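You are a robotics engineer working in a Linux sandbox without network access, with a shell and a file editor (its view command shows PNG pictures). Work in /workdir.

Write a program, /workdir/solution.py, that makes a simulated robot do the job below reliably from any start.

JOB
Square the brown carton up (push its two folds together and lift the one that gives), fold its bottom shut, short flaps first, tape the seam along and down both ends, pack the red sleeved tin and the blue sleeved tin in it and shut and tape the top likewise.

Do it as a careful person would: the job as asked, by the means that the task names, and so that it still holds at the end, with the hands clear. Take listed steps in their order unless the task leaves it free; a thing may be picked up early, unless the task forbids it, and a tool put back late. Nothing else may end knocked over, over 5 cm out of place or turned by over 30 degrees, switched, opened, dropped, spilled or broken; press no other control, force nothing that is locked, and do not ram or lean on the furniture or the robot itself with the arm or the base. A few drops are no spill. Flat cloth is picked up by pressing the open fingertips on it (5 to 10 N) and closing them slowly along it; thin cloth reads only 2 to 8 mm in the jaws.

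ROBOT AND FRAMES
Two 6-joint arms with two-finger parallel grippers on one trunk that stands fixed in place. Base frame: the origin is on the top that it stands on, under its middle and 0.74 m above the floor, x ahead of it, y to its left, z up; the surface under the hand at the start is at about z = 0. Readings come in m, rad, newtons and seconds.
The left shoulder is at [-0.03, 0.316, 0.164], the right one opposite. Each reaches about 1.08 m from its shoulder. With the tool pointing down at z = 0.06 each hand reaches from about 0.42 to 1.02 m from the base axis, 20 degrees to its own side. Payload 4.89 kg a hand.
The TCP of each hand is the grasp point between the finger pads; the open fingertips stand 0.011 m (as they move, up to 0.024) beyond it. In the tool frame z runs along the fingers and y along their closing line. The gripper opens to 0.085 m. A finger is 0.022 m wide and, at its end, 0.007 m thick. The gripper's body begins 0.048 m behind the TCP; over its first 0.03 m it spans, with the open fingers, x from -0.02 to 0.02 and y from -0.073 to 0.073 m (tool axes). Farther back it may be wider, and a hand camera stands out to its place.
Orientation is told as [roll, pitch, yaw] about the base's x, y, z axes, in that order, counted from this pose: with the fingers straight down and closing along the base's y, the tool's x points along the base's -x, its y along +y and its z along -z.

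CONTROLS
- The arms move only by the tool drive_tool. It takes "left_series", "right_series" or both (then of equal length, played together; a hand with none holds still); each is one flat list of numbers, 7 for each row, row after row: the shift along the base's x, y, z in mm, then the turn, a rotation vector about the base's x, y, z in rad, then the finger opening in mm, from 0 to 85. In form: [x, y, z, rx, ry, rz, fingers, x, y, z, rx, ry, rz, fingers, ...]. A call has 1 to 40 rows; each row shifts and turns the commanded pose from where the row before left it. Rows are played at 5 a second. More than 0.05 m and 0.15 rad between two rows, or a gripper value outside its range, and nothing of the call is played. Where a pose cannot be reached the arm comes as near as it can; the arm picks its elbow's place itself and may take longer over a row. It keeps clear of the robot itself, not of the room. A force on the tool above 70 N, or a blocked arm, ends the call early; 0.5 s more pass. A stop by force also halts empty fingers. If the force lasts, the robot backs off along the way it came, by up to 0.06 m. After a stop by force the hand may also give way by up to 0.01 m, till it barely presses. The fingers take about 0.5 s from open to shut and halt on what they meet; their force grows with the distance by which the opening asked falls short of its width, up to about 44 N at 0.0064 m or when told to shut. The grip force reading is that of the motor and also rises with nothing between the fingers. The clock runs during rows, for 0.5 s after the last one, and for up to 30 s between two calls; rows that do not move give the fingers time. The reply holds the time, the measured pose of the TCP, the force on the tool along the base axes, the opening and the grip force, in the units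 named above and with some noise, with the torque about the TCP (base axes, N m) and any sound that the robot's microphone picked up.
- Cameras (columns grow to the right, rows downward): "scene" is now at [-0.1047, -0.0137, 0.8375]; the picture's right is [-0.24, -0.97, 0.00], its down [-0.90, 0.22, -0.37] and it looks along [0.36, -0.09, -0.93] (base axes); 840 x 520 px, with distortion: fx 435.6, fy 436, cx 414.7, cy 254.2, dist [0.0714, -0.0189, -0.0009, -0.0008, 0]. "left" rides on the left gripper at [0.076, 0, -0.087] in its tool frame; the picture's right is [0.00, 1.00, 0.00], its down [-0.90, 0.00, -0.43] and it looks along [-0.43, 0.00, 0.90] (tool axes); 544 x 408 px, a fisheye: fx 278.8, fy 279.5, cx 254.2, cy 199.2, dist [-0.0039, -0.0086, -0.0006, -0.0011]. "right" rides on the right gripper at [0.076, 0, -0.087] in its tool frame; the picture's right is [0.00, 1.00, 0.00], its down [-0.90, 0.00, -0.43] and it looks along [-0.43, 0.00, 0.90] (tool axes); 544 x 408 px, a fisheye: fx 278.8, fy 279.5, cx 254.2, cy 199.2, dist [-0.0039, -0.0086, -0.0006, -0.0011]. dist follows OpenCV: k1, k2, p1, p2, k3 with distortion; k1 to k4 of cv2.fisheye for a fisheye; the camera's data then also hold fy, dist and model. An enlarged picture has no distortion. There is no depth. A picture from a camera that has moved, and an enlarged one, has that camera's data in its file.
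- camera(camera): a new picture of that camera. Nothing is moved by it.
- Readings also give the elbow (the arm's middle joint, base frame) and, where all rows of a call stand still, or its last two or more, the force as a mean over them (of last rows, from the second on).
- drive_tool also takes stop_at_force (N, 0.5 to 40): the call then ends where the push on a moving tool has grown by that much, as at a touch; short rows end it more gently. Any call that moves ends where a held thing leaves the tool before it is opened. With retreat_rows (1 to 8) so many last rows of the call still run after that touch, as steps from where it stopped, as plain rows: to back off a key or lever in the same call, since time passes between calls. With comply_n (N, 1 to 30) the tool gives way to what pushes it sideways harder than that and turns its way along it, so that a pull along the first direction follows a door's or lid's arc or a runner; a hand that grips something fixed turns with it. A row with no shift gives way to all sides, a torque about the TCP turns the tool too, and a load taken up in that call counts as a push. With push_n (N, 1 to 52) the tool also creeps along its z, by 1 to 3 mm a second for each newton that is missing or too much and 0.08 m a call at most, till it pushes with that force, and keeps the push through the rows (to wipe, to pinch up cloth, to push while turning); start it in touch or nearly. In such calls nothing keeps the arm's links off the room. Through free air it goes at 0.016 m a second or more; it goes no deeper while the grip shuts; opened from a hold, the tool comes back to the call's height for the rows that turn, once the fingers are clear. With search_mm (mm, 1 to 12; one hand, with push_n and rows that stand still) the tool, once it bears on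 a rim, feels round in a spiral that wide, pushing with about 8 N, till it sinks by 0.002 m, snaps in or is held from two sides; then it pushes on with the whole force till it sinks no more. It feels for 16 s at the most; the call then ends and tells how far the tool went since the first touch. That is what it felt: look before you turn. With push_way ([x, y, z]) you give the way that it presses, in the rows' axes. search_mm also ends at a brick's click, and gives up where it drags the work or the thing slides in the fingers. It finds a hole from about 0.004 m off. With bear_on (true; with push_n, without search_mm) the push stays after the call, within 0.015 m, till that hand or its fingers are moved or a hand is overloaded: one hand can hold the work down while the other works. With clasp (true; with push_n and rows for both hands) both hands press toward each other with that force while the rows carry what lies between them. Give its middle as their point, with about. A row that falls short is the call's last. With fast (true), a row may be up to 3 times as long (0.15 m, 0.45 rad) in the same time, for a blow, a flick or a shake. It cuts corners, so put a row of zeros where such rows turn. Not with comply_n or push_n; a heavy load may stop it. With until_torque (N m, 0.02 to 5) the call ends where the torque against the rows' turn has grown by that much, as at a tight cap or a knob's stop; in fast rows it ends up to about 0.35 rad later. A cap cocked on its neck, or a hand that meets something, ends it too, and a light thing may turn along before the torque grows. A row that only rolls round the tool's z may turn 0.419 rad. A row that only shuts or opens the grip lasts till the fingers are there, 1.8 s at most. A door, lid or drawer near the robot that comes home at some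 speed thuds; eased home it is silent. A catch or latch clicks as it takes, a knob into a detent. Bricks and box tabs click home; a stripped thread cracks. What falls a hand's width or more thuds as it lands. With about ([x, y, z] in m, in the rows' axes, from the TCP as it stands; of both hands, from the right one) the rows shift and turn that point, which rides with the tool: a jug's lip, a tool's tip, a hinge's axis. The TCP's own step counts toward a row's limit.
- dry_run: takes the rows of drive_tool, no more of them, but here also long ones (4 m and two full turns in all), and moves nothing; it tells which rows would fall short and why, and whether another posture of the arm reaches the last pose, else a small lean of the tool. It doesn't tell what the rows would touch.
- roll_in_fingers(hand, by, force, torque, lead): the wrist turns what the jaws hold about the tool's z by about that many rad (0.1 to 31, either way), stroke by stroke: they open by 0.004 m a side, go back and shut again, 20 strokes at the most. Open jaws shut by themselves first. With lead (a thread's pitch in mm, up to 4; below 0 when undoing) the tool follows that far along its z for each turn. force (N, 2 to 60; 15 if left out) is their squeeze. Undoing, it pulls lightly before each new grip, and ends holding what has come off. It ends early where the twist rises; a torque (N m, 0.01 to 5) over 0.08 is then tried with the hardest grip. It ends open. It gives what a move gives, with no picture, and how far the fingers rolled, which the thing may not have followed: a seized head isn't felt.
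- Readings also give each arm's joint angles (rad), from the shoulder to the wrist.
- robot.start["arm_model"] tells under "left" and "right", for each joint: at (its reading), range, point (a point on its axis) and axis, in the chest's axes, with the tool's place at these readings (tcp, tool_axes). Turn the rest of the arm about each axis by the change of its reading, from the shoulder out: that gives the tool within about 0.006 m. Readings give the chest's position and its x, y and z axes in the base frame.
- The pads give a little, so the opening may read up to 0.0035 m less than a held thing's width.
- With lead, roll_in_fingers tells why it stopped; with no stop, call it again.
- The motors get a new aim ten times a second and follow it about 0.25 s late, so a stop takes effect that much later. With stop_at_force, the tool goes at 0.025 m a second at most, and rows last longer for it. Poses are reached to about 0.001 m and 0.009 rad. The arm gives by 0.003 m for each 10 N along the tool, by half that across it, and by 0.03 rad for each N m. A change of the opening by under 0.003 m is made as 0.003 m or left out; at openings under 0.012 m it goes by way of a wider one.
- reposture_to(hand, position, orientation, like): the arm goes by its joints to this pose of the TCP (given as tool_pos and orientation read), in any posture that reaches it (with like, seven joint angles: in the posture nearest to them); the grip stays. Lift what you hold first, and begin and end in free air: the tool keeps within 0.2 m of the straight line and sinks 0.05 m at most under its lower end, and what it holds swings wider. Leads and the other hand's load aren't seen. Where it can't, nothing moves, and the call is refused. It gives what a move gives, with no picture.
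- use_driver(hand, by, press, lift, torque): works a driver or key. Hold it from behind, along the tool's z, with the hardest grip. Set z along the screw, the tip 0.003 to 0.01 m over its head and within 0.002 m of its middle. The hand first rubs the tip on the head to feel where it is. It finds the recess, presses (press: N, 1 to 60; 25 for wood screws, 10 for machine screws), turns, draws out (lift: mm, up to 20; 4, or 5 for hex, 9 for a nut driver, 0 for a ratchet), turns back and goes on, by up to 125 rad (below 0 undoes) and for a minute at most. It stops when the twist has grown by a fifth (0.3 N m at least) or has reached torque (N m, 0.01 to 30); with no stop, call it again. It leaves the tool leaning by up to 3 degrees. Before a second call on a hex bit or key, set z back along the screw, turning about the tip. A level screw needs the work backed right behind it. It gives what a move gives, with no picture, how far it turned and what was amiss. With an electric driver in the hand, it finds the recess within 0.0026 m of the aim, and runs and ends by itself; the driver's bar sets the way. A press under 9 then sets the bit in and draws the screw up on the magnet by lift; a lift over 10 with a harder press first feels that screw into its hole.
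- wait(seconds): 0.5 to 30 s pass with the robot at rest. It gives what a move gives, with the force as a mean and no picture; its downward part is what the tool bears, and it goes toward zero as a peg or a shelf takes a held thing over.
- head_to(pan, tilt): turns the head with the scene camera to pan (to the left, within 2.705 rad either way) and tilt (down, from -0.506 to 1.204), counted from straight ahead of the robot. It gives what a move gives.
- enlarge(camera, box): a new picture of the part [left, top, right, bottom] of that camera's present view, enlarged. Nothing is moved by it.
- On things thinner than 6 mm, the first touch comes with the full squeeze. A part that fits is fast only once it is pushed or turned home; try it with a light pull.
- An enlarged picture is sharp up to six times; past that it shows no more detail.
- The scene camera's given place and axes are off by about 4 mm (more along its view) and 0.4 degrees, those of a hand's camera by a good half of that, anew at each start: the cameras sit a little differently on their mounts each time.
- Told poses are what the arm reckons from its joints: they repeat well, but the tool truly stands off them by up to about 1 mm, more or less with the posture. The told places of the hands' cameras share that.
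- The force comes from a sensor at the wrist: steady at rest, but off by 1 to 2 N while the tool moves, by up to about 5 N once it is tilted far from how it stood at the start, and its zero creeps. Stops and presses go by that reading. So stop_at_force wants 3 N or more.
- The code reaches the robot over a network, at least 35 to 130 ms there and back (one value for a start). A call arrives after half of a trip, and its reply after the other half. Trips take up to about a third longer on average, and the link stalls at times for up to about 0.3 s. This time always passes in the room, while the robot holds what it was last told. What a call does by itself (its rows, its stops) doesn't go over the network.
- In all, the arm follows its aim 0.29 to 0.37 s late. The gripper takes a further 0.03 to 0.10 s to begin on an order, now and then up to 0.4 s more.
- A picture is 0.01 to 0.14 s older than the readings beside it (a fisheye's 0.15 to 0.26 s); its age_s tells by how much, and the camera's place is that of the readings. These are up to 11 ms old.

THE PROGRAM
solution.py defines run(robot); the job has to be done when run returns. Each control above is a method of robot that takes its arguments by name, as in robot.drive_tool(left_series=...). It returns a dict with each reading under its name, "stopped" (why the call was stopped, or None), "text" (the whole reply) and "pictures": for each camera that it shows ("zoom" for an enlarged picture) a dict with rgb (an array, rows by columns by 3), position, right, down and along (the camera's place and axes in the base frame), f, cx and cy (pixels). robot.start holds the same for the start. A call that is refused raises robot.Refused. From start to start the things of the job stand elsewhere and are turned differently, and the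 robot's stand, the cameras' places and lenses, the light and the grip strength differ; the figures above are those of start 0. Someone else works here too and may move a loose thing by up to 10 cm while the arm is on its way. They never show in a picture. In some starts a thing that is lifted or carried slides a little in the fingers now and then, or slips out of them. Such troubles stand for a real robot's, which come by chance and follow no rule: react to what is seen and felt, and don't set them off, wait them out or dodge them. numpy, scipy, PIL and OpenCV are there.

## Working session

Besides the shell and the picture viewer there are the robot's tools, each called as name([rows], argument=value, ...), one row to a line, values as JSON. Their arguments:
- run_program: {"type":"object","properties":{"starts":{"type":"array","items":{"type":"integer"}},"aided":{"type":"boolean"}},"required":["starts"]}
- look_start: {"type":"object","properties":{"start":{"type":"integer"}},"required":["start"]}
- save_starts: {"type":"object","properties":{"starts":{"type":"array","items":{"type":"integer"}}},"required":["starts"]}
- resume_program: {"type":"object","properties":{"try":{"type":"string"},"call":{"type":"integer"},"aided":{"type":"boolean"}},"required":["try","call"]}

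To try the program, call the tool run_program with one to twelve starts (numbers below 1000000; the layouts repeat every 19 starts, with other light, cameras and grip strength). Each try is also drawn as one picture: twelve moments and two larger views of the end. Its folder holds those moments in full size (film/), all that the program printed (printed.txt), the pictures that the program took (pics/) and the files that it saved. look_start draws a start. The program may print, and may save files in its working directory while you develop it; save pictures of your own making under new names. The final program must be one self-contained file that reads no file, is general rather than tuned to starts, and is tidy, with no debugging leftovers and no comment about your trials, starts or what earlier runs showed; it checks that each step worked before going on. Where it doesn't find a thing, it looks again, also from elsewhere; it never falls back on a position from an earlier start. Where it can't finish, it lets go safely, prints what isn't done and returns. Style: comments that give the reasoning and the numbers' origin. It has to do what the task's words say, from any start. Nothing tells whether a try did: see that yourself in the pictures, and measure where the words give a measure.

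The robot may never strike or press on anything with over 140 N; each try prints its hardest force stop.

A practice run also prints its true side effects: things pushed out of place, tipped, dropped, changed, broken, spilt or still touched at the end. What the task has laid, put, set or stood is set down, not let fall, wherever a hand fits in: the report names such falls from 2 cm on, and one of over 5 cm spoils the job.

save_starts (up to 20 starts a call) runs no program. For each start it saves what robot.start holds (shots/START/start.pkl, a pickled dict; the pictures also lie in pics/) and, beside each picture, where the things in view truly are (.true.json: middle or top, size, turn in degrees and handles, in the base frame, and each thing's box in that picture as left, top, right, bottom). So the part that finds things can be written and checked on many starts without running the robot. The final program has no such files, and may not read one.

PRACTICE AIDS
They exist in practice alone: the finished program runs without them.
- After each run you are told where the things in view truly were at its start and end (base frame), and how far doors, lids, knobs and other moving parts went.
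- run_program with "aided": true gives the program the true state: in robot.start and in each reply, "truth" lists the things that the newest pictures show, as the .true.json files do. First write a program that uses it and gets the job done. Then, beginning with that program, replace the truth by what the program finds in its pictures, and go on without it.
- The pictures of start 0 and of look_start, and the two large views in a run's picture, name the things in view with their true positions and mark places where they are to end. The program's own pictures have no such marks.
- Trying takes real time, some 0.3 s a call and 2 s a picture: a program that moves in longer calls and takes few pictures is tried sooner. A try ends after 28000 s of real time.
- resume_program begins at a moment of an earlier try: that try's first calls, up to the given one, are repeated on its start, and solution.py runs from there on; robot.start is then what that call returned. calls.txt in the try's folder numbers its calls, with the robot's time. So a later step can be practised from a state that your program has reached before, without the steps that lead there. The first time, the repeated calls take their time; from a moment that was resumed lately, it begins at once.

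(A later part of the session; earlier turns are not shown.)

```bash
cd /workdir; cat /tmp/body.py; ls runs | tail -12
```

```text
def run(robot):
    job=Job(Spy(robot)); e=job.eyes; job.cell.robot.cell=None
    e.rise()
    robot=job.cell.robot
    robot.head_to(pan=-0.15 if e.dy>-0.3 else -0.6,tilt=1.2); e.scene=e.look()
    e.zoom(np.array([0.27,e.dy-0.13,0]),0.26); e.zoom(np.array([0.27,e.dy-0.55,0]),0.22)
030_start1
031_start1
032_start1
033_start1
034_start16
035_start19
035_start20
035_start21
035_start22
035_start23
035_start24
035_start25
```

```bash
cd /workdir; cat > /tmp/body.py <<'E'
LAYOUT=4
def run(robot):
    job=Job(Spy(robot)); t0=_time.time()
    for what,step in job.steps():
        print('step:',what,'%.0f'%(_time.time()-t0)); step()
E
python dev/build.py stub /tmp/body.py
```

```text
(no output)
```

run_program(starts=[4], aided=true)

```text
start 4: the program crashed; ended at 11 s after 7 calls; force stops 0; side effects: none; picture: runs/036_start4/film.png
truly, at the start (base frame, m): brown carton middle [0.212, -0.233, 0.002], turned -58.0 degrees; red sleeved tin middle [0.155, -0.039, 0.021], turned 139.0 degrees; brown carton inside top [0.174, -0.257, 0.079], turned -58.0 degrees; blue sleeved tin middle [0.411, -0.003, 0.021], turned -76.0 degrees; round pie tin middle [0.62, -0.7, 0.023], turned -90.0 degrees; red tape gun middle [0.258, -0.601, 0.029], turned 30.0 degrees; round pie tin middle [0.615, 0.005, 0.023], turned -90.0 degrees; end handle middle [0.425, 0.107, 0.009], turned -90.0 degrees; leaflet middle [0.572, -0.31, 0.133], turned -89.0 degrees; thumb nut middle [0.324, 0.095, 0.018], turned -90.0 degrees; tack pin middle [0.324, 0.15, 0.025], turned -90.0 degrees; round pie tin middle [0.62, 0.13, 0.023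], turned -90.0 degrees; thumb nut middle [0.281, 0.095, 0.018], turned -90.0 degrees; end handle middle [0.425, 0.182, 0.009], turned -90.0 degrees; brown carton right top flap middle [0.376, -0.338, 0.004], turned to -0.0 degrees (shut 90.0, open 0.0); tack pin middle [0.281, 0.15, 0.025], turned -90.0 degrees
truly, at the end (base frame, m): brown carton middle [0.212, -0.233, 0.002], turned -58.0 degrees; red sleeved tin middle [0.155, -0.039, 0.021], turned 139.0 degrees; brown carton inside top [0.174, -0.257, 0.079], turned -58.0 degrees; blue sleeved tin middle [0.411, -0.003, 0.021], turned -76.0 degrees
truly, parts that move: brown carton right top flap turns from 90 (shut) to 0 (open) degrees: -0 at the start, -0 to -0 on the way, -0 at the end
layout 4
step: find the things 0
1 survey:982/rise:1322 t=2 |l p[474,-24,420] F[0.1,0.2,0.2] M[-0.03,0.03,-0.01] w85.1 |r p[496,-593,420] F[-0.4,-0.5,-0.3] M[0.06,-0.04,-0.02] w85.1
2 rise:1322/fold_back:521 t=5 |l p[290,384,503] F[0.5,0.0,-0.3] M[0.06,0.08,0.07] w85.1
3 rise:1322/fold_back:521 t=8 |r p[290,-386,503] F[1.0,0.4,-1.1] M[-0.21,0.09,-0.08] w85.1
{'carton': array([  0.212,  -0.233, -58.   ]), 'red tin': array([   0.155,   -0.039, -131.   ]), 'blue tin': array([ 0.411, -0.003, 14.   ])}
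step: plan 12
Traceback (most recent call last):
  File "solution.py", line 1359, in run
    print('step:',what,'%.0f'%(_time.time()-t0)); step()
                                                  ~~~~^^
  File "solution.py", line 1033, in choose_sites
    self.taping_site, self.taping_grip, self.gun_spot = self.plan.taping_site(self.places["gun"])
                                                                              ~~~~~~~~~~~^^^^^^^
KeyError: 'gun'
```

```bash
cd /workdir; ls runs/035_start19/pics runs/036_start4/pics; python - <<'E'
import cv2,numpy as np,glob
ims=[cv2.imread(r+'/pics/006_scene.png') for r in sorted(glob.glob('/workdir/runs/035*'))]
cv2.imwrite('/workdir/v/a.png',np.vstack([np.hstack(ims[0:2]),np.hstack(ims[2:4]),np.hstack([ims[4],ims[6]])]))
E
```

```text
runs/035_start19/pics:
000_left.json
000_left.png
000_right.json
000_right.png
000_scene.json
000_scene.png
006_scene.json
006_scene.png
007_zoom.json
007_zoom.png
008_zoom.json
008_zoom.png

runs/036_start4/pics:
000_left.json
000_left.png
000_right.json
000_right.png
000_scene.json
000_scene.png
006_scene.json
006_scene.png
008_scene.json
008_scene.png
```

View /workdir/v/a.png

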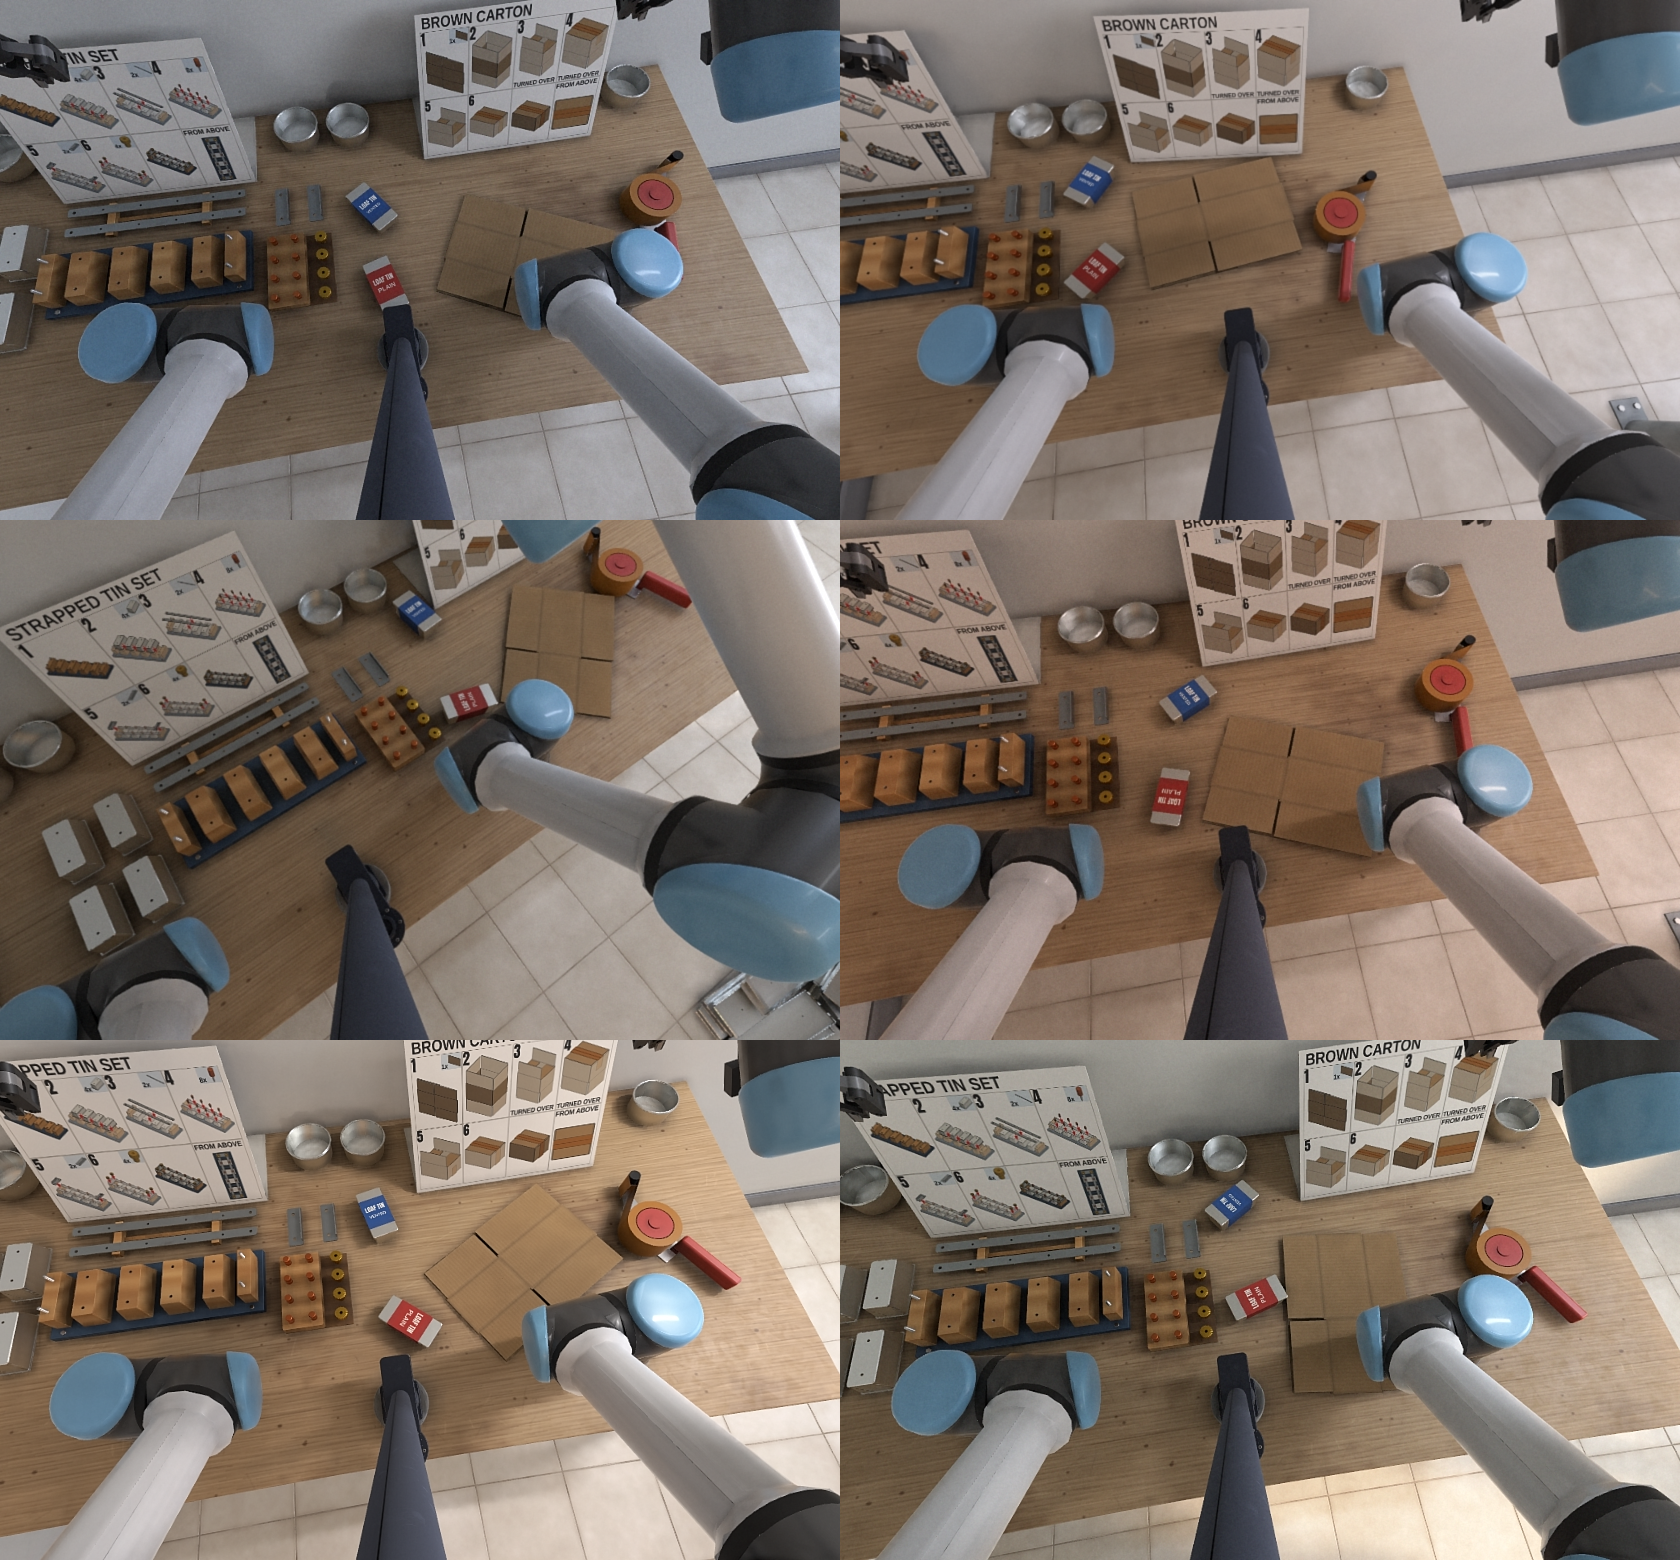

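```bash
cd /workdir; python - <<'E'
s=open('src/d_see.py').read()
s=s.replace('''        clue = ((closed - colours) @ LIGHT) * (norm((closed - table_colour(colours, seen)) @ CONTRAST.T) < 0.6)
''','''        plain = cv2.morphologyEx(closed, cv2.MORPH_GRADIENT, np.ones((7, 7))).max(-1) < 0.3
        clue = (closed - colours) @ LIGHT * plain * (norm((closed - table_colour(colours, seen)) @ CONTRAST.T) < 0.6)
''')
s=s.replace('''    post = [[*a + (b - a) * share, radius] for a, b, radius in zip(POST_FROM, POST_TO, POST_RADII) for share in sweep(0, 1, 0.03)]
    return np.vstack([*arms, post]) + [0, 0, 0, 0.012]
''','''    post = [[*a + (b - a) * share, radius] for a, b, radius in zip(POST_FROM, POST_TO, POST_RADII) for share in sweep(0, 1, 0.03)]
    return np.vstack([np.vstack(arms) + [0, 0, 0, 0.012], [ball for ball in post if ball[2] < 0.5]])
''')
s=s.replace('''    strange = (stats[:, cv2.CC_STAT_AREA] > 12)[labels] & (labels > 0)   # smaller specks are knots in the wood
''','''    strange = (stats[:, cv2.CC_STAT_AREA] > 12)[labels] & (labels > 0)   # smaller specks are knots in the wood
    strange = cv2.morphologyEx(strange.astype(np.uint8), cv2.MORPH_CLOSE, np.ones((7, 7))) > 0   # wooden parts look like table
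''')
open('src/d_see.py','w').write(s)
s=open('/tmp/p3.py').read()
s=s.replace("overlay(pic,rgb,S.OUTLINES[n],f)\n","overlay(pic,rgb,S.OUTLINES[n],f)\n        if n=='gun': pic.hide(np.column_stack([S.apply(f,S.GUN_BALLS[:,:3]),S.GUN_BALLS[:,3]]))\n")
open('/tmp/p3.py','w').write(s)
E
OMP_NUM_THREADS=1 python /tmp/p3.py
```

```text
0 3.0s  | gun 0.55 (11 -2 -1.4) | red tin 0.60 (8 -0 -2.7) | blue tin 0.54 (7 -1 -1.0) | carton 0.47 (5 0 1.2) | leaf 0.71 [ 0.465 -0.328  0.   ] | leaf 0.68 [0.458 0.497 0.823]
1 4.6s  | gun 0.62 (3 -3 -0.6) | red tin 0.49 (4 -1 -1.6) | blue tin 0.49 (1 -2 0.3) | carton 0.58 (2 -1 -0.6) | leaf 0.71 [ 0.484 -0.002 -4.823] | leaf 0.46 [0.503 0.685 0.   ]
2 4.3s  | gun 0.54 (9 16 1.3) | red tin 0.50 (9 6 3.4) | blue tin 0.50 (4 5 0.0) | carton 0.55 (13 9 -0.4) | leaf 0.74 [ 0.509  0.055 -0.187] | leaf 0.52 [ 0.497 -0.72   0.635]
3 4.5s  | gun 0.60 (18 5 -0.7) | red tin 0.58 (11 3 1.2) | blue tin 0.49 (12 6 0.6) | carton 0.52 (14 5 -0.2) | leaf 0.72 [ 0.515 -0.187  1.906] | leaf 0.57 [0.512 0.685 0.187]
4 4.0s  | gun 0.54 (-1 -1 0.5) | red tin 0.58 (-5 1 -0.4) | blue tin 0.59 (-3 0 -1.2) | carton 0.53 (-4 1 -0.5) | leaf 0.68 [ 0.475 -0.313  1.049] | leaf 0.62 [0.5   0.453 0.635]
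5 3.0s  | gun 0.55 (5 -2 1.6) | red tin 0.53 (2 1 0.4) | blue tin 0.61 (3 0 -2.2) | carton 0.64 (4 1 -0.8) | leaf 0.67 [0.502 0.452 1.271] | leaf 0.65 [ 0.443 -0.36  -0.187]
6 3.2s  | gun 0.47 (-1 12 0.4) | red tin 0.57 (-5 8 -0.2) | blue tin 0.51 (-4 10 0.8) | carton 0.52 (-18 2 1.2) | leaf 0.71 [ 0.441 -0.406  1.681] | leaf 0.63 [0.452 0.411 0.187]
```

View /workdir/v/a.png

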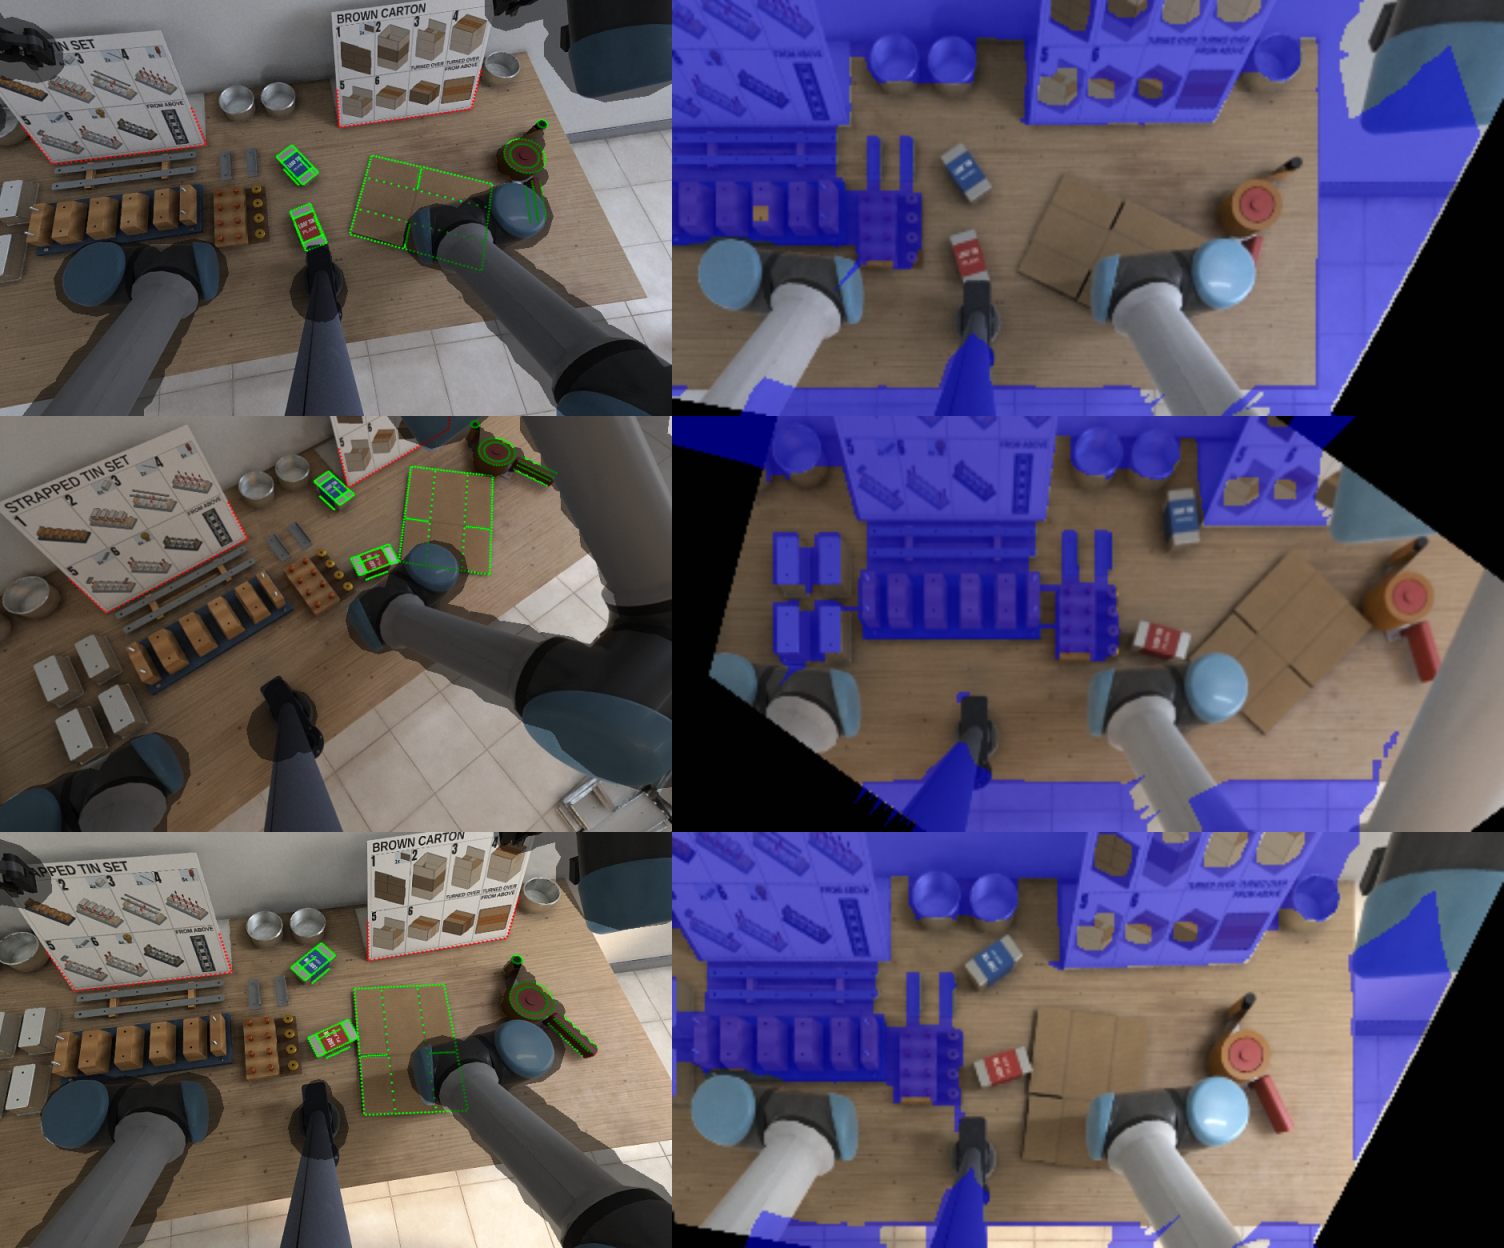

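```bash
cd /workdir; python - <<'E'
s=open('src/d_see.py').read()
s=s.replace('''    """A camera's picture. `shift` corrects the camera's place; the balls `hiding` mask the robot's own parts."""

    def __init__(self, data, hiding, shift=0 * Z):
        self.position = np.array(data["position"]) + shift
        self.rotation = np.column_stack([data["right"], data["down"], data["along"]])
''','''    """A camera's picture. The balls `hiding` mask the robot's own parts; `correction` turns the camera's told axes."""

    def __init__(self, data, hiding, correction=np.eye(3)):
        self.position = np.array(data["position"])
        self.rotation = correction @ np.column_stack([data["right"], data["down"], data["along"]])
''')
i=s.index('def find(picture, name)'); 
s=s[:i]+'''def find(picture, name, near=None):
    """The best pose for a loose thing anywhere in a picture, or within 20 cm of a pose, and its score."""
    outline = OUTLINES[name]
    height = {"gun": HUB[2], "carton": SLIT[2]}.get(name, 2 * TIN[2])
    points = MAP_POINTS + height * Z
    colours, seen = picture.sample(points, 0.001)
    if name == "carton":   # a slit is much darker than the plain brown card on both sides of it
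        closed = cv2.morphologyEx(colours, cv2.MORPH_CLOSE, np.ones((3, 3)))
        plain = cv2.morphologyEx(closed, cv2.MORPH_GRADIENT, np.ones((7, 7))).max(-1) < 0.3
        clue = (closed - colours) @ LIGHT * plain * (norm((closed - table_colour(colours, seen)) @ CONTRAST.T) < 0.6)
        pivots, yaws, width, least = (SLIT, SLIT * [1, -1, 1]), range(0, 360, 2), 0.005, 0.1
    else:
        clue = cv2.blur((colours - table_colour(colours, seen)) @ (BLUE / 1.5 if name == "blue tin" else RED) * seen, (7, 7))
        pivots, yaws = ([HUB], range(0, 360, 5)) if name == "gun" else ([height * Z], range(0, 180, 10))
        width, least = 0.006, 0.35
    possible = (seen > 0.95) & (points[..., 0] < 0.62) & (near is None or norm(MAP_POINTS - near[:3, 3]) < 0.2)
    clue = np.where(possible, clue, 0).ravel()
    order = np.argsort(-clue)[:400]
    return outline.search(picture, points.reshape(-1, 3)[order[clue[order] > least]], pivots, yaws, width)


def find_leaflets(picture):
    outline, found = leaflet_outline(), []
    points = MAP_POINTS[(MAP_POINTS[..., 0] > 0.3) & (MAP_POINTS[..., 0] < 0.62)].reshape(-1, MAP_SHAPE[1], 3)[:, ::3].reshape(-1, 3)
    for _ in range(2):
        place, score = outline.search(picture, points, [0 * Z], range(-16, 17, 4), 0.006)
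        found += [place] * int(score > FOUND)
        points = points[np.abs(points[:, 1] - place[1, 3]) > 2 * LEAFLET_HALF_WIDTH]
    return found


def strange_cells(picture, places):
    """The map cells that show anything but bare table and the loose things at these places, and those seen at all."""
    colours, seen = picture.sample(MAP_POINTS, 0.002)
    difference = colours - table_colour(colours, seen)
    # Shadows change the wood's lightness softly and its hue hardly; things differ in hue or have sharp edges.
    sharp = cv2.morphologyEx((colours @ LIGHT).astype(np.float32), cv2.MORPH_GRADIENT, np.ones((3, 3)))
    strange = ((np.abs(difference @ BLUE) > 0.25) | (difference @ RED > 0.25) | (sharp > 0.4)) & (seen > 0.95)
    shown = picture.project(MAP_POINTS)
    for name, place in places.items():
        for frame, half in blocks_of(name, place):
            hull = cv2.convexHull(picture.project(apply(frame, np.array(list(product((1, -1), repeat=3))) * (half + [0.014, 0.014, 0]))))
            covered = np.zeros(picture.image.shape[:2], np.uint8)
            cv2.fillConvexPoly(covered, np.rint(hull).astype(np.int32), 1)
            strange &= cv2.remap(covered, shown, None, cv2.INTER_NEAREST) == 0
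    return strange, seen > 0.95


def clutter_map(pictures, places):
    """Each map cell's distance from anything but bare table and the loose things."""
    strange, seen = np.any([strange_cells(picture, places) for picture in pictures], 0)
    strange = cv2.morphologyEx(strange.astype(np.uint8), cv2.MORPH_OPEN, np.ones((2, 2)))
    _, labels, stats, _ = cv2.connectedComponentsWithStats(strange)
    strange = (stats[:, cv2.CC_STAT_AREA] > 12)[labels] & (labels > 0)   # smaller specks are knots in the wood
    strange = cv2.morphologyEx(strange.astype(np.uint8), cv2.MORPH_CLOSE, np.ones((7, 7))) > 0   # wooden parts look like table
    nearest = distance_transform_edt(~seen, return_distances=False, return_indices=True)
    return distance_transform_edt(~strange[tuple(nearest)]) * MAP_STEP   # what is hidden is taken to be like its surroundings


POST_BALLS = np.array([[*a + (b - a) * share, radius] for a, b, radius in zip(POST_FROM, POST_TO, POST_RADII)
                       for share in sweep(0, 0.85, 0.03)])   # its top is behind the scene camera
FOUND = 0.42   # an outline scores about 0.55 on its thing, and below this elsewhere
HEAD_PANS, HEAD_TILT = (-0.15, -0.7, 0.4), 1.2   # the first looks at the table between the arms


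class Eyes:
    """Takes pictures and finds the things in them."""

    def __init__(self, cell):
        self.cell, self.robot = cell, cell.robot
        self.correction = np.eye(3)   # of the scene camera's axes at the first pan
        self.pan = None

    def look(self, pan=HEAD_PANS[0]):
        """The scene camera's picture, with both arms folded back."""
        self.cell.fold_back(*self.cell.arms)
        if pan != self.pan:
            self.robot.head_to(pan=pan, tilt=HEAD_TILT)
            self.pan = pan
        return self.scene_picture(self.robot.camera(camera="scene")["pictures"]["scene"])

    def scene_picture(self, data):
        hiding = np.vstack([POST_BALLS, *[arm.balls() + [0, 0, 0, 0.012] for arm in self.cell.arms]])
        return Picture(data, hiding, self.correction if self.pan == HEAD_PANS[0] else np.eye(3))

    def close_up(self, middle, radius):
        """An enlarged part of the scene camera's view."""
        whole = self.look()
        centre, half = whole.project(middle), radius * whole.focal[0] / norm(middle - whole.position)
        size = whole.image.shape[1::-1]
        box = np.clip([centre - half, centre + half], 0, size).ravel()
        return self.scene_picture(self.robot.enlarge(camera="scene", box=[int(edge) for edge in box])["pictures"]["zoom"])

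    def hand_picture(self, arm):
        self.cell.wait(0.5)   # its pictures are up to 0.26 s old
        fingers = [[*apply(arm.tool, [0, side * (arm.width / 2 + out), along]), radius] for side in (1, -1)
                   for out, along, radius in ((0.004, 0.012, 0.015), (0.006, -0.005, 0.016), (0.012, -0.03, 0.024), (-0.02, -0.06, 0.035))]
        hiding = np.vstack([fingers, POST_BALLS, self.cell.other(arm).balls()])
        return Picture(self.robot.camera(camera=arm.side)["pictures"][arm.side], hiding)

    def views(self):
        """Pictures of the table from ever other places."""
        for pan in HEAD_PANS:
            yield self.look(pan)
        for arm, x, y in ((self.cell.right, 0.4, -0.45), (self.cell.right, 0.3, -0.7), (self.cell.left, 0.35, 0.05)):
            with suppress(Trouble):
                self.cell.travel(arm, pose([x, y, 0.36], TOOL_DOWN))
                yield self.hand_picture(arm)

    def find_things(self, names, known):
        """The places of loose things, and the pictures that it took. `known` are the places of others."""
        places, pictures = {}, []
        for picture in self.views():
            pictures.append(picture)
            for name in sorted(set(names) - set(places), key=lambda name: name != "gun"):
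                place, score = find(self.without_gun(picture, name, {**known, **places}), name)
                if score > FOUND:
                    places[name] = place
            if len(places) == len(names):
                return places, pictures
        raise Trouble("could not find the " + " and the ".join(sorted(set(names) - set(places))))

    @staticmethod
    def without_gun(picture, name, places):
        """The gun's red hub can pass for the red tin, so it is masked for that."""
        if name != "red tin" or "gun" not in places:
            return picture
        picture = copy(picture)
        picture.hide([[*apply(places["gun"], HUB), 0.04]])
        return picture

    def survey(self):
        """Find the loose things, and note all else on the bench as things to keep clear of."""
        cell = self.cell
        # Until the bench has been seen, the hands keep above the leaflets' height and go no farther ahead.
        cell.drive({arm: [raised(arm.aim, max(0, 0.42 - arm.aim[2, 3]))] for arm in cell.arms})
        cell.blocks["bench"] = [(pose([0.75, 0, 0]), np.array([0.5, 2, 0.3])),
                                (pose(X * (max(arm.tool[0, 3] for arm in cell.arms) + 0.25)), np.array([0.1, 2, 2]))]
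        places, pictures = self.find_things(list(OUTLINES), {})
        pictures = [picture for picture in pictures if picture.model != "fisheye"]
        leaflets = [place for picture in pictures for place in find_leaflets(picture)]
        cell.clutter = clutter_map(pictures, places)
        if leaflets:   # their stands are 17 cm deep, so the wall is no nearer than that behind them
            wall = pose(X * (max(place[0, 3] for place in leaflets) + 0.27)), np.array([0.1, 2, 2])
            cell.blocks["bench"] = [wall, *map(leaflet_block, leaflets)]
        return places

    def loose_thing(self, name, places, arm):
        """Where a thing is that a hand is lined up on; someone may have moved it meanwhile."""
        place, score = find(self.without_gun(self.hand_picture(arm), name, places), name, places[name])
        if score < FOUND:
            place = self.find_things([name], places)[0][name]
        if name in TINS and place[:3, 0] @ places[name][:3, 0] < 0:
            place = place @ on_table(0, 0, 180)
        return place

    def flat_carton(self, place):
        """Where the flat carton is, which should be near this place."""
        seen, score = OUTLINES["carton"].refine(self.close_up(apply(place, FLAT_MIDDLE * X), 0.26), place, 0.004, (0.025, 8))
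        return seen if score > FOUND else self.find_things(["carton"], {})[0]["carton"]

    def calibrate(self, place):
        """Correct the scene camera's axes by the flat carton, and return its true place.

        A hand's camera sees it from two opposite sides, so that that camera's own errors cancel.
        """
        cell, outline, middle = self.cell, OUTLINES["carton"], apply(place, FLAT_MIDDLE * X)
        move = cell.choose(cell.left, [Move([pose(middle + Z * height, turn(Z, yaw + half) @ TOOL_DOWN) for half in (0, 90, 180)])
                                       for height in (0.2, 0.26, 0.15) for yaw in range(0, 360, 45)], OPEN)
        seen = []
        for tool in move.poses[::2]:
            cell.travel(cell.left, tool, OPEN)
            seen.append(outline.refine(self.hand_picture(cell.left), place, 0.004, (0.025, 4)))
        true = blend(seen[0][0], seen[1][0], 0.5)
        picture = self.close_up(middle, 0.26)
        shown, score = outline.refine(picture, place, 0.004, (0.01, 2))
        if min(score, seen[0][1], seen[1][1]) < FOUND or apart(seen[0][0], seen[1][0])[0] > 0.025:
            raise Trouble("could not see the flat carton clearly")
        sights = [unit(apply(frame, FLAT_MIDDLE * X) - picture.position) for frame in (shown, true)]
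        self.correction = Rotation.from_rotvec(np.cross(*sights)).as_matrix() @ self.correction
        return true


'''
s=s.replace('''        seen = np.ascontiguousarray(self.image[..., 3])
''','''        seen = self.image[..., 3].copy()
''').replace('''        self.image[..., 3], self.blurred = seen, {}
''','''        self.image, self.blurred = np.dstack([self.image[..., :3], seen]), {}
''')
open('src/d_see.py','w').write(s)
s=open('src/a_geo.py').read()
s=s.replace("from itertools import product\n","from copy import copy\nfrom itertools import product\n")
open('src/a_geo.py','w').write(s)
s=open('src/e_job.py').read()
s=s.replace("        self.eyes.rise()\n","").replace("self.eyes.loose_thing(name, place, arm)","self.eyes.loose_thing(name, self.places, arm)")
s=s.replace('''            if (apart(self.places["carton"], site) < np.array([0.008, 0.05])).all():
                return
''','''            if (apart(self.places["carton"], site) < np.array([0.008, 0.05])).all():
                return self.set_place("carton", self.eyes.calibrate(self.places["carton"]))
''')
open('src/e_job.py','w').write(s)
s=open('dev/kmock.py').read()
s=s.replace("def loose_thing(s,name,place,arm): rob.held[arm.side]=0.022 if name=='gun' else 0.057; rob.keep=True; return place","def loose_thing(s,name,places,arm): rob.held[arm.side]=0.022 if name=='gun' else 0.057; rob.keep=True; return places[name]\n        def calibrate(s,p): return p").replace("        def survey(s):\n","        def survey(s):\n            s.rise()\n")
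open('dev/kmock.py','w').write(s)
E
cat > dev/spy.py <<'E'


# ---- dev: logging
import time as _time, json as _json, traceback as _tb, pickle as _pickle
np.set_printoptions(precision=4,suppress=True,linewidth=200)
_LOG=open('log.txt','a',buffering=1)
def log(*a): print(*a,file=_LOG)
def _mm(f): p=table_place(f); return '(%.0f %.0f %.1f)'%(p[0]*1000,p[1]*1000,p[2])
class Spy:
    def __init__(s,robot): s.robot=robot; s.start=robot.start; s.Refused=robot.Refused; s.n=globals().get('CALL0',0); s.truth={}; s.cell=None; s.t=0; s.new={}
    def __getattr__(s,name):
        def f(**kw):
            r=getattr(s.robot,name)(**kw); s.n+=1; s.t=r.get('time',s.t)
            if name=='camera': s.new={}
            for t in r.get('truth') or (): s.truth[t['name']]=t; s.new[t['name']]=t
            fr=[x for x in _tb.extract_stack() if x.name not in('f','drive','play','run','<lambda>','w','<module>')][-2:]
            o='%d %s t=%.0f'%(s.n,'/'.join('%s:%d'%(x.name,x.lineno) for x in fr),s.t)
            if name in('camera','enlarge'):
                with open('truth.jsonl','a') as g: g.write(_json.dumps({'call':s.n,'cam':kw['camera'] if name=='camera' else 'zoom','truth':r.get('truth'),'q':[a.joints.tolist() for a in s.cell.arms],'w':[float(a.width) for a in s.cell.arms],'corr':s.job.eyes.correction.tolist(),'box':None if s.job.box is None else [s.job.box.frame.tolist(),s.job.box.shut],'places':{n:p.tolist() for n,p in s.job.places.items()},'step':s.step})+'\n')
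                log(o,name,kw['camera'])
            elif name in('drive_tool','wait'):
                for h in [k[:-7] for k in kw if k.endswith('series')] or ['left','right']:
                    o+=' |%s p%s F%s M%s w%.1f'%(h[0],np.round(np.array(r[h+'_tool_pos'])*1000).astype(int).tolist(),r[h+'_wrist_force'],r[h+'_wrist_torque'],r[h+'_grip_width']*1000)
                if r.get('heard'): o+=' H:'+str(r['heard'])[:60]
                if r['stopped']: o+=' STOP '+str(r['stopped'])[:90]
                if 'out of reach' in r['text']: o+=' REACH '+[l for l in r['text'].split('\n') if 'out of reach' in l][0][-110:]
                log(o.replace(', ',','))
            return r
        return f
def _true(spy,name):
    n,d={'carton':('brown carton',0),'gun':('red tape gun',0),'red tin':('red sleeved tin',90),'blue tin':('blue sleeved tin',90)}[name]
    t=spy.new.get(n); return '-' if t is None else _mm(on_table(*t['centre'][:2],t['yaw']+d))
def _wrap(cls,name,show):
    g=getattr(cls,name)
    def w(*a,**k):
        r=g(*a,**k); show(r,*a); return r
    setattr(cls,name,w)
_find=find
def find(picture,name,near=None):
    r=_find(picture,name,near); log('  find',name,'-' if r[0] is None else _mm(r[0]),'%.2f'%r[1],'true',_true(SPY,name)); return r
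_wrap(Eyes,'flat_carton',lambda r,s,p: log('  carton',_mm(r),'meant',_mm(p),'true',_true(SPY,'carton')))
_wrap(Eyes,'calibrate',lambda r,s,p: log('  calibrated',_mm(r),'was',_mm(p),'true',_true(SPY,'carton')))
def true_box(spy,box):
    T=spy.new
    log('  flaps',' '.join('%s=%.0f'%(''.join(w[0] for w in k.split()[2:4]),t['now']) for k,t in sorted(T.items()) if 'now' in t and 'carton' in k),
        [(k,[t.get(x) for x in('centre','top','yaw','tilt') if x in t]) for k,t in T.items() if k in('brown carton','brown carton inside') or 'sleeved' in k])
    f=box.frame; t=T.get('brown carton'); i=T.get('brown carton inside')
    if t is not None:
        c=np.array(t['centre']); ax=0 if abs(f[2,0])<0.5 else 1
        d=wrapped(t['yaw']-np.degrees(np.arctan2(f[1,ax],f[0,ax])),90); R=turn(Z,d)@f[:3,:3]; return pose(c-R@[0,0.077,0],R)
    if i is not None and abs(f[2,2])>0.9: return pose([*i['top'][:2],0],turn(Z,wrapped(i['yaw']-table_place(f)[2],90))@f[:3,:3])
if not hasattr(Eyes,'box'):
    def _box(s,box):
        s.close_up(box.frame[:3,3],0.22); f=true_box(SPY,box)
        if f is None: log('  BOX NOT SEEN'); return box
        log('  box',f[:3,3],'thought',box.frame[:3,3],'turned %.1f'%np.degrees(twist(box.frame,f)[2]))
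        if norm(f[:2,3]-box.frame[:2,3])>0.06: raise Trouble('box far off')
        return Box(f,box.shut)
    Eyes.box=_box
def _state(job): return {k:v for k,v in job.__dict__.items() if k not in('cell','eyes','plan','left','right')},job.cell.blocks,job.cell.clutter,job.eyes.correction,job.eyes.pan,[(a.aim,a.opening,a.load) for a in job.cell.arms]
def dev_job(robot):
    global SPY
    SPY=Spy(robot); job=SPY.job=Job(SPY); SPY.cell=job.cell; SPY.step=''
    return job
def run(robot):
    first=0
    if globals().get('STATE'):
        import base64,zlib
        if 'left_tool_pos' not in robot.start: robot.start=robot.wait(seconds=0.5)
        job=dev_job(robot); first,SPY.n,(d,job.cell.blocks,job.cell.clutter,job.eyes.correction,job.eyes.pan,arms)=_pickle.loads(zlib.decompress(base64.b64decode(STATE))); job.__dict__.update(d)
        for a,(a.aim,a.opening,a.load) in zip(job.cell.arms,arms): pass
    else: job=dev_job(robot)
    t0=_time.time(); done=[]
    try:
        for k,(what,step) in list(enumerate(job.steps()))[first:globals().get('LAST')]:
            _pickle.dump((k,SPY.n,_state(job)),open('state%02d.pkl'%k,'wb')); SPY.step=what
            log('STEP %d %s real %.0f'%(k,what,_time.time()-t0)); done.append('%d@%d'%(k,SPY.n)); step()
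        print('done')
    except Trouble as e:
        print('TROUBLE in',k,what,':',e,[(x.name,x.lineno) for x in _tb.extract_tb(e.__traceback__)][1:])
        try: SPY.camera(camera='scene')
        except Exception: pass
    print('steps',' '.join(done),'real %.0f'%(_time.time()-t0))
E
cat > dev/build.py <<'E'
# build.py final | dev [RUN STEP] [last=N] [extra.py] : solution.py from src (dev: with logging; RUN STEP: resume state)
import sys,pickle,glob,base64,zlib,os
R=lambda f: open('/workdir/'+f).read()
src=''.join(R('src/'+f) for f in sorted(os.listdir('/workdir/src')) if f.endswith('.py'))
if sys.argv[1]=='dev':
    src+=R('dev/spy.py'); a=sys.argv[2:]
    for x in a:
        if x.startswith('last='): src+='LAST=%s\n'%x[5:]
        if x.endswith('.py'): src+=open(x).read()
    a=[x for x in a if '=' not in x and not x.endswith('.py')]
    if a:
        run=sorted(glob.glob('/workdir/runs/%s*'%a[0]))[-1]; b=open(run+'/state%02d.pkl'%int(a[1]),'rb').read()
        src+='STATE=%r\n'%base64.b64encode(zlib.compress(b)).decode()
        class U(pickle.Unpickler):
            def find_class(s,m,n): return type(n,(),{}) if not m.startswith(('numpy','builtins')) else super().find_class(m,n)
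        import io; print('resume',os.path.basename(run),'call',U(io.BytesIO(b)).load()[1])
open('/workdir/solution.py','w').write(src); compile(src,'solution.py','exec')
E
python dev/build.py dev
```

```text
(no output)
```

run_program(starts=[4], aided=true)

```text
start 4: the program ran to its end; ended at 22 s after 6 calls; force stops 0; side effects: none; picture: runs/037_start4/film.png
truly, at the start (base frame, m): brown carton middle [0.212, -0.233, 0.002], turned -58.0 degrees; red sleeved tin middle [0.155, -0.039, 0.021], turned 139.0 degrees; brown carton inside top [0.174, -0.257, 0.079], turned -58.0 degrees; blue sleeved tin middle [0.411, -0.003, 0.021], turned -76.0 degrees; round pie tin middle [0.62, -0.7, 0.023], turned -90.0 degrees; red tape gun middle [0.258, -0.601, 0.029], turned 30.0 degrees; round pie tin middle [0.615, 0.005, 0.023], turned -90.0 degrees; end handle middle [0.425, 0.107, 0.009], turned -90.0 degrees; leaflet middle [0.572, -0.31, 0.133], turned -89.0 degrees; thumb nut middle [0.324, 0.095, 0.018], turned -90.0 degrees; tack pin middle [0.324, 0.15, 0.025], turned -90.0 degrees; round pie tin middle [0.62, 0.13, 0.023], turned -90.0 degrees; thumb nut middle [0.281, 0.095, 0.018], turned -90.0 degrees; end handle middle [0.425, 0.182, 0.009], turned -90.0 degrees; brown carton right top flap middle [0.376, -0.338, 0.004], turned to -0.0 degrees (shut 90.0, open 0.0); tack pin middle [0.281, 0.15, 0.025], turned -90.0 degrees
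truly, at the end (base frame, m): brown carton middle [0.212, -0.233, 0.002], turned -58.0 degrees; red sleeved tin middle [0.155, -0.039, 0.021], turned 139.0 degrees; brown carton inside top [0.174, -0.257, 0.079], turned -58.0 degrees; blue sleeved tin middle [0.411, -0.003, 0.021], turned -76.0 degrees
truly, parts that move: brown carton right top flap turns from 90 (shut) to 0 (open) degrees: -0 at the start, -0 to -0 on the way, -0 at the end
TROUBLE in 1 plan : no room to tape the box [('choose_sites', 1435), ('taping_site', 1193), ('best', 1128)]
steps 0@0 1@5 real 34
```

```bash
cd /workdir; cut -c1-200 $(ls -d runs/* | tail -1)/log.txt
```

```text
STEP 0 find the things real 0
1 survey:1385/survey:966 t=2 |l p[474,-24,420] F[-0.3,0.5,0.1] M[-0.06,-0.05,-0.02] w85.1 |r p[495,-593,420] F[-0.6,-1.2,0.0] M[0.17,-0.09,0.0] w85.1
2 look:906/fold_back:522 t=5 |l p[290,384,503] F[0.5,-0.1,-0.8] M[0.11,0.05,0.08] w85.1
3 look:906/fold_back:522 t=8 |r p[290,-386,502] F[0.4,0.2,-0.8] M[-0.16,0.06,0.0] w85.1
5 views:934/look:910 t=9 camera scene
  find gun (256 -587 30.8) 0.59 true -
  find carton (205 -222 -58.0) 0.51 true (212 -233 -58.0)
  find red tin (151 -28 48.6) 0.57 true (155 -39 -131.0)
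  find blue tin (407 7 13.5) 0.58 true (411 -3 14.0)
STEP 1 plan real 14
6 _run_module_as_main:203/_run_code:88 t=9 camera scene
```

```bash
cd /workdir; python dev/build.py dev last=1
```

```text
(no output)
```

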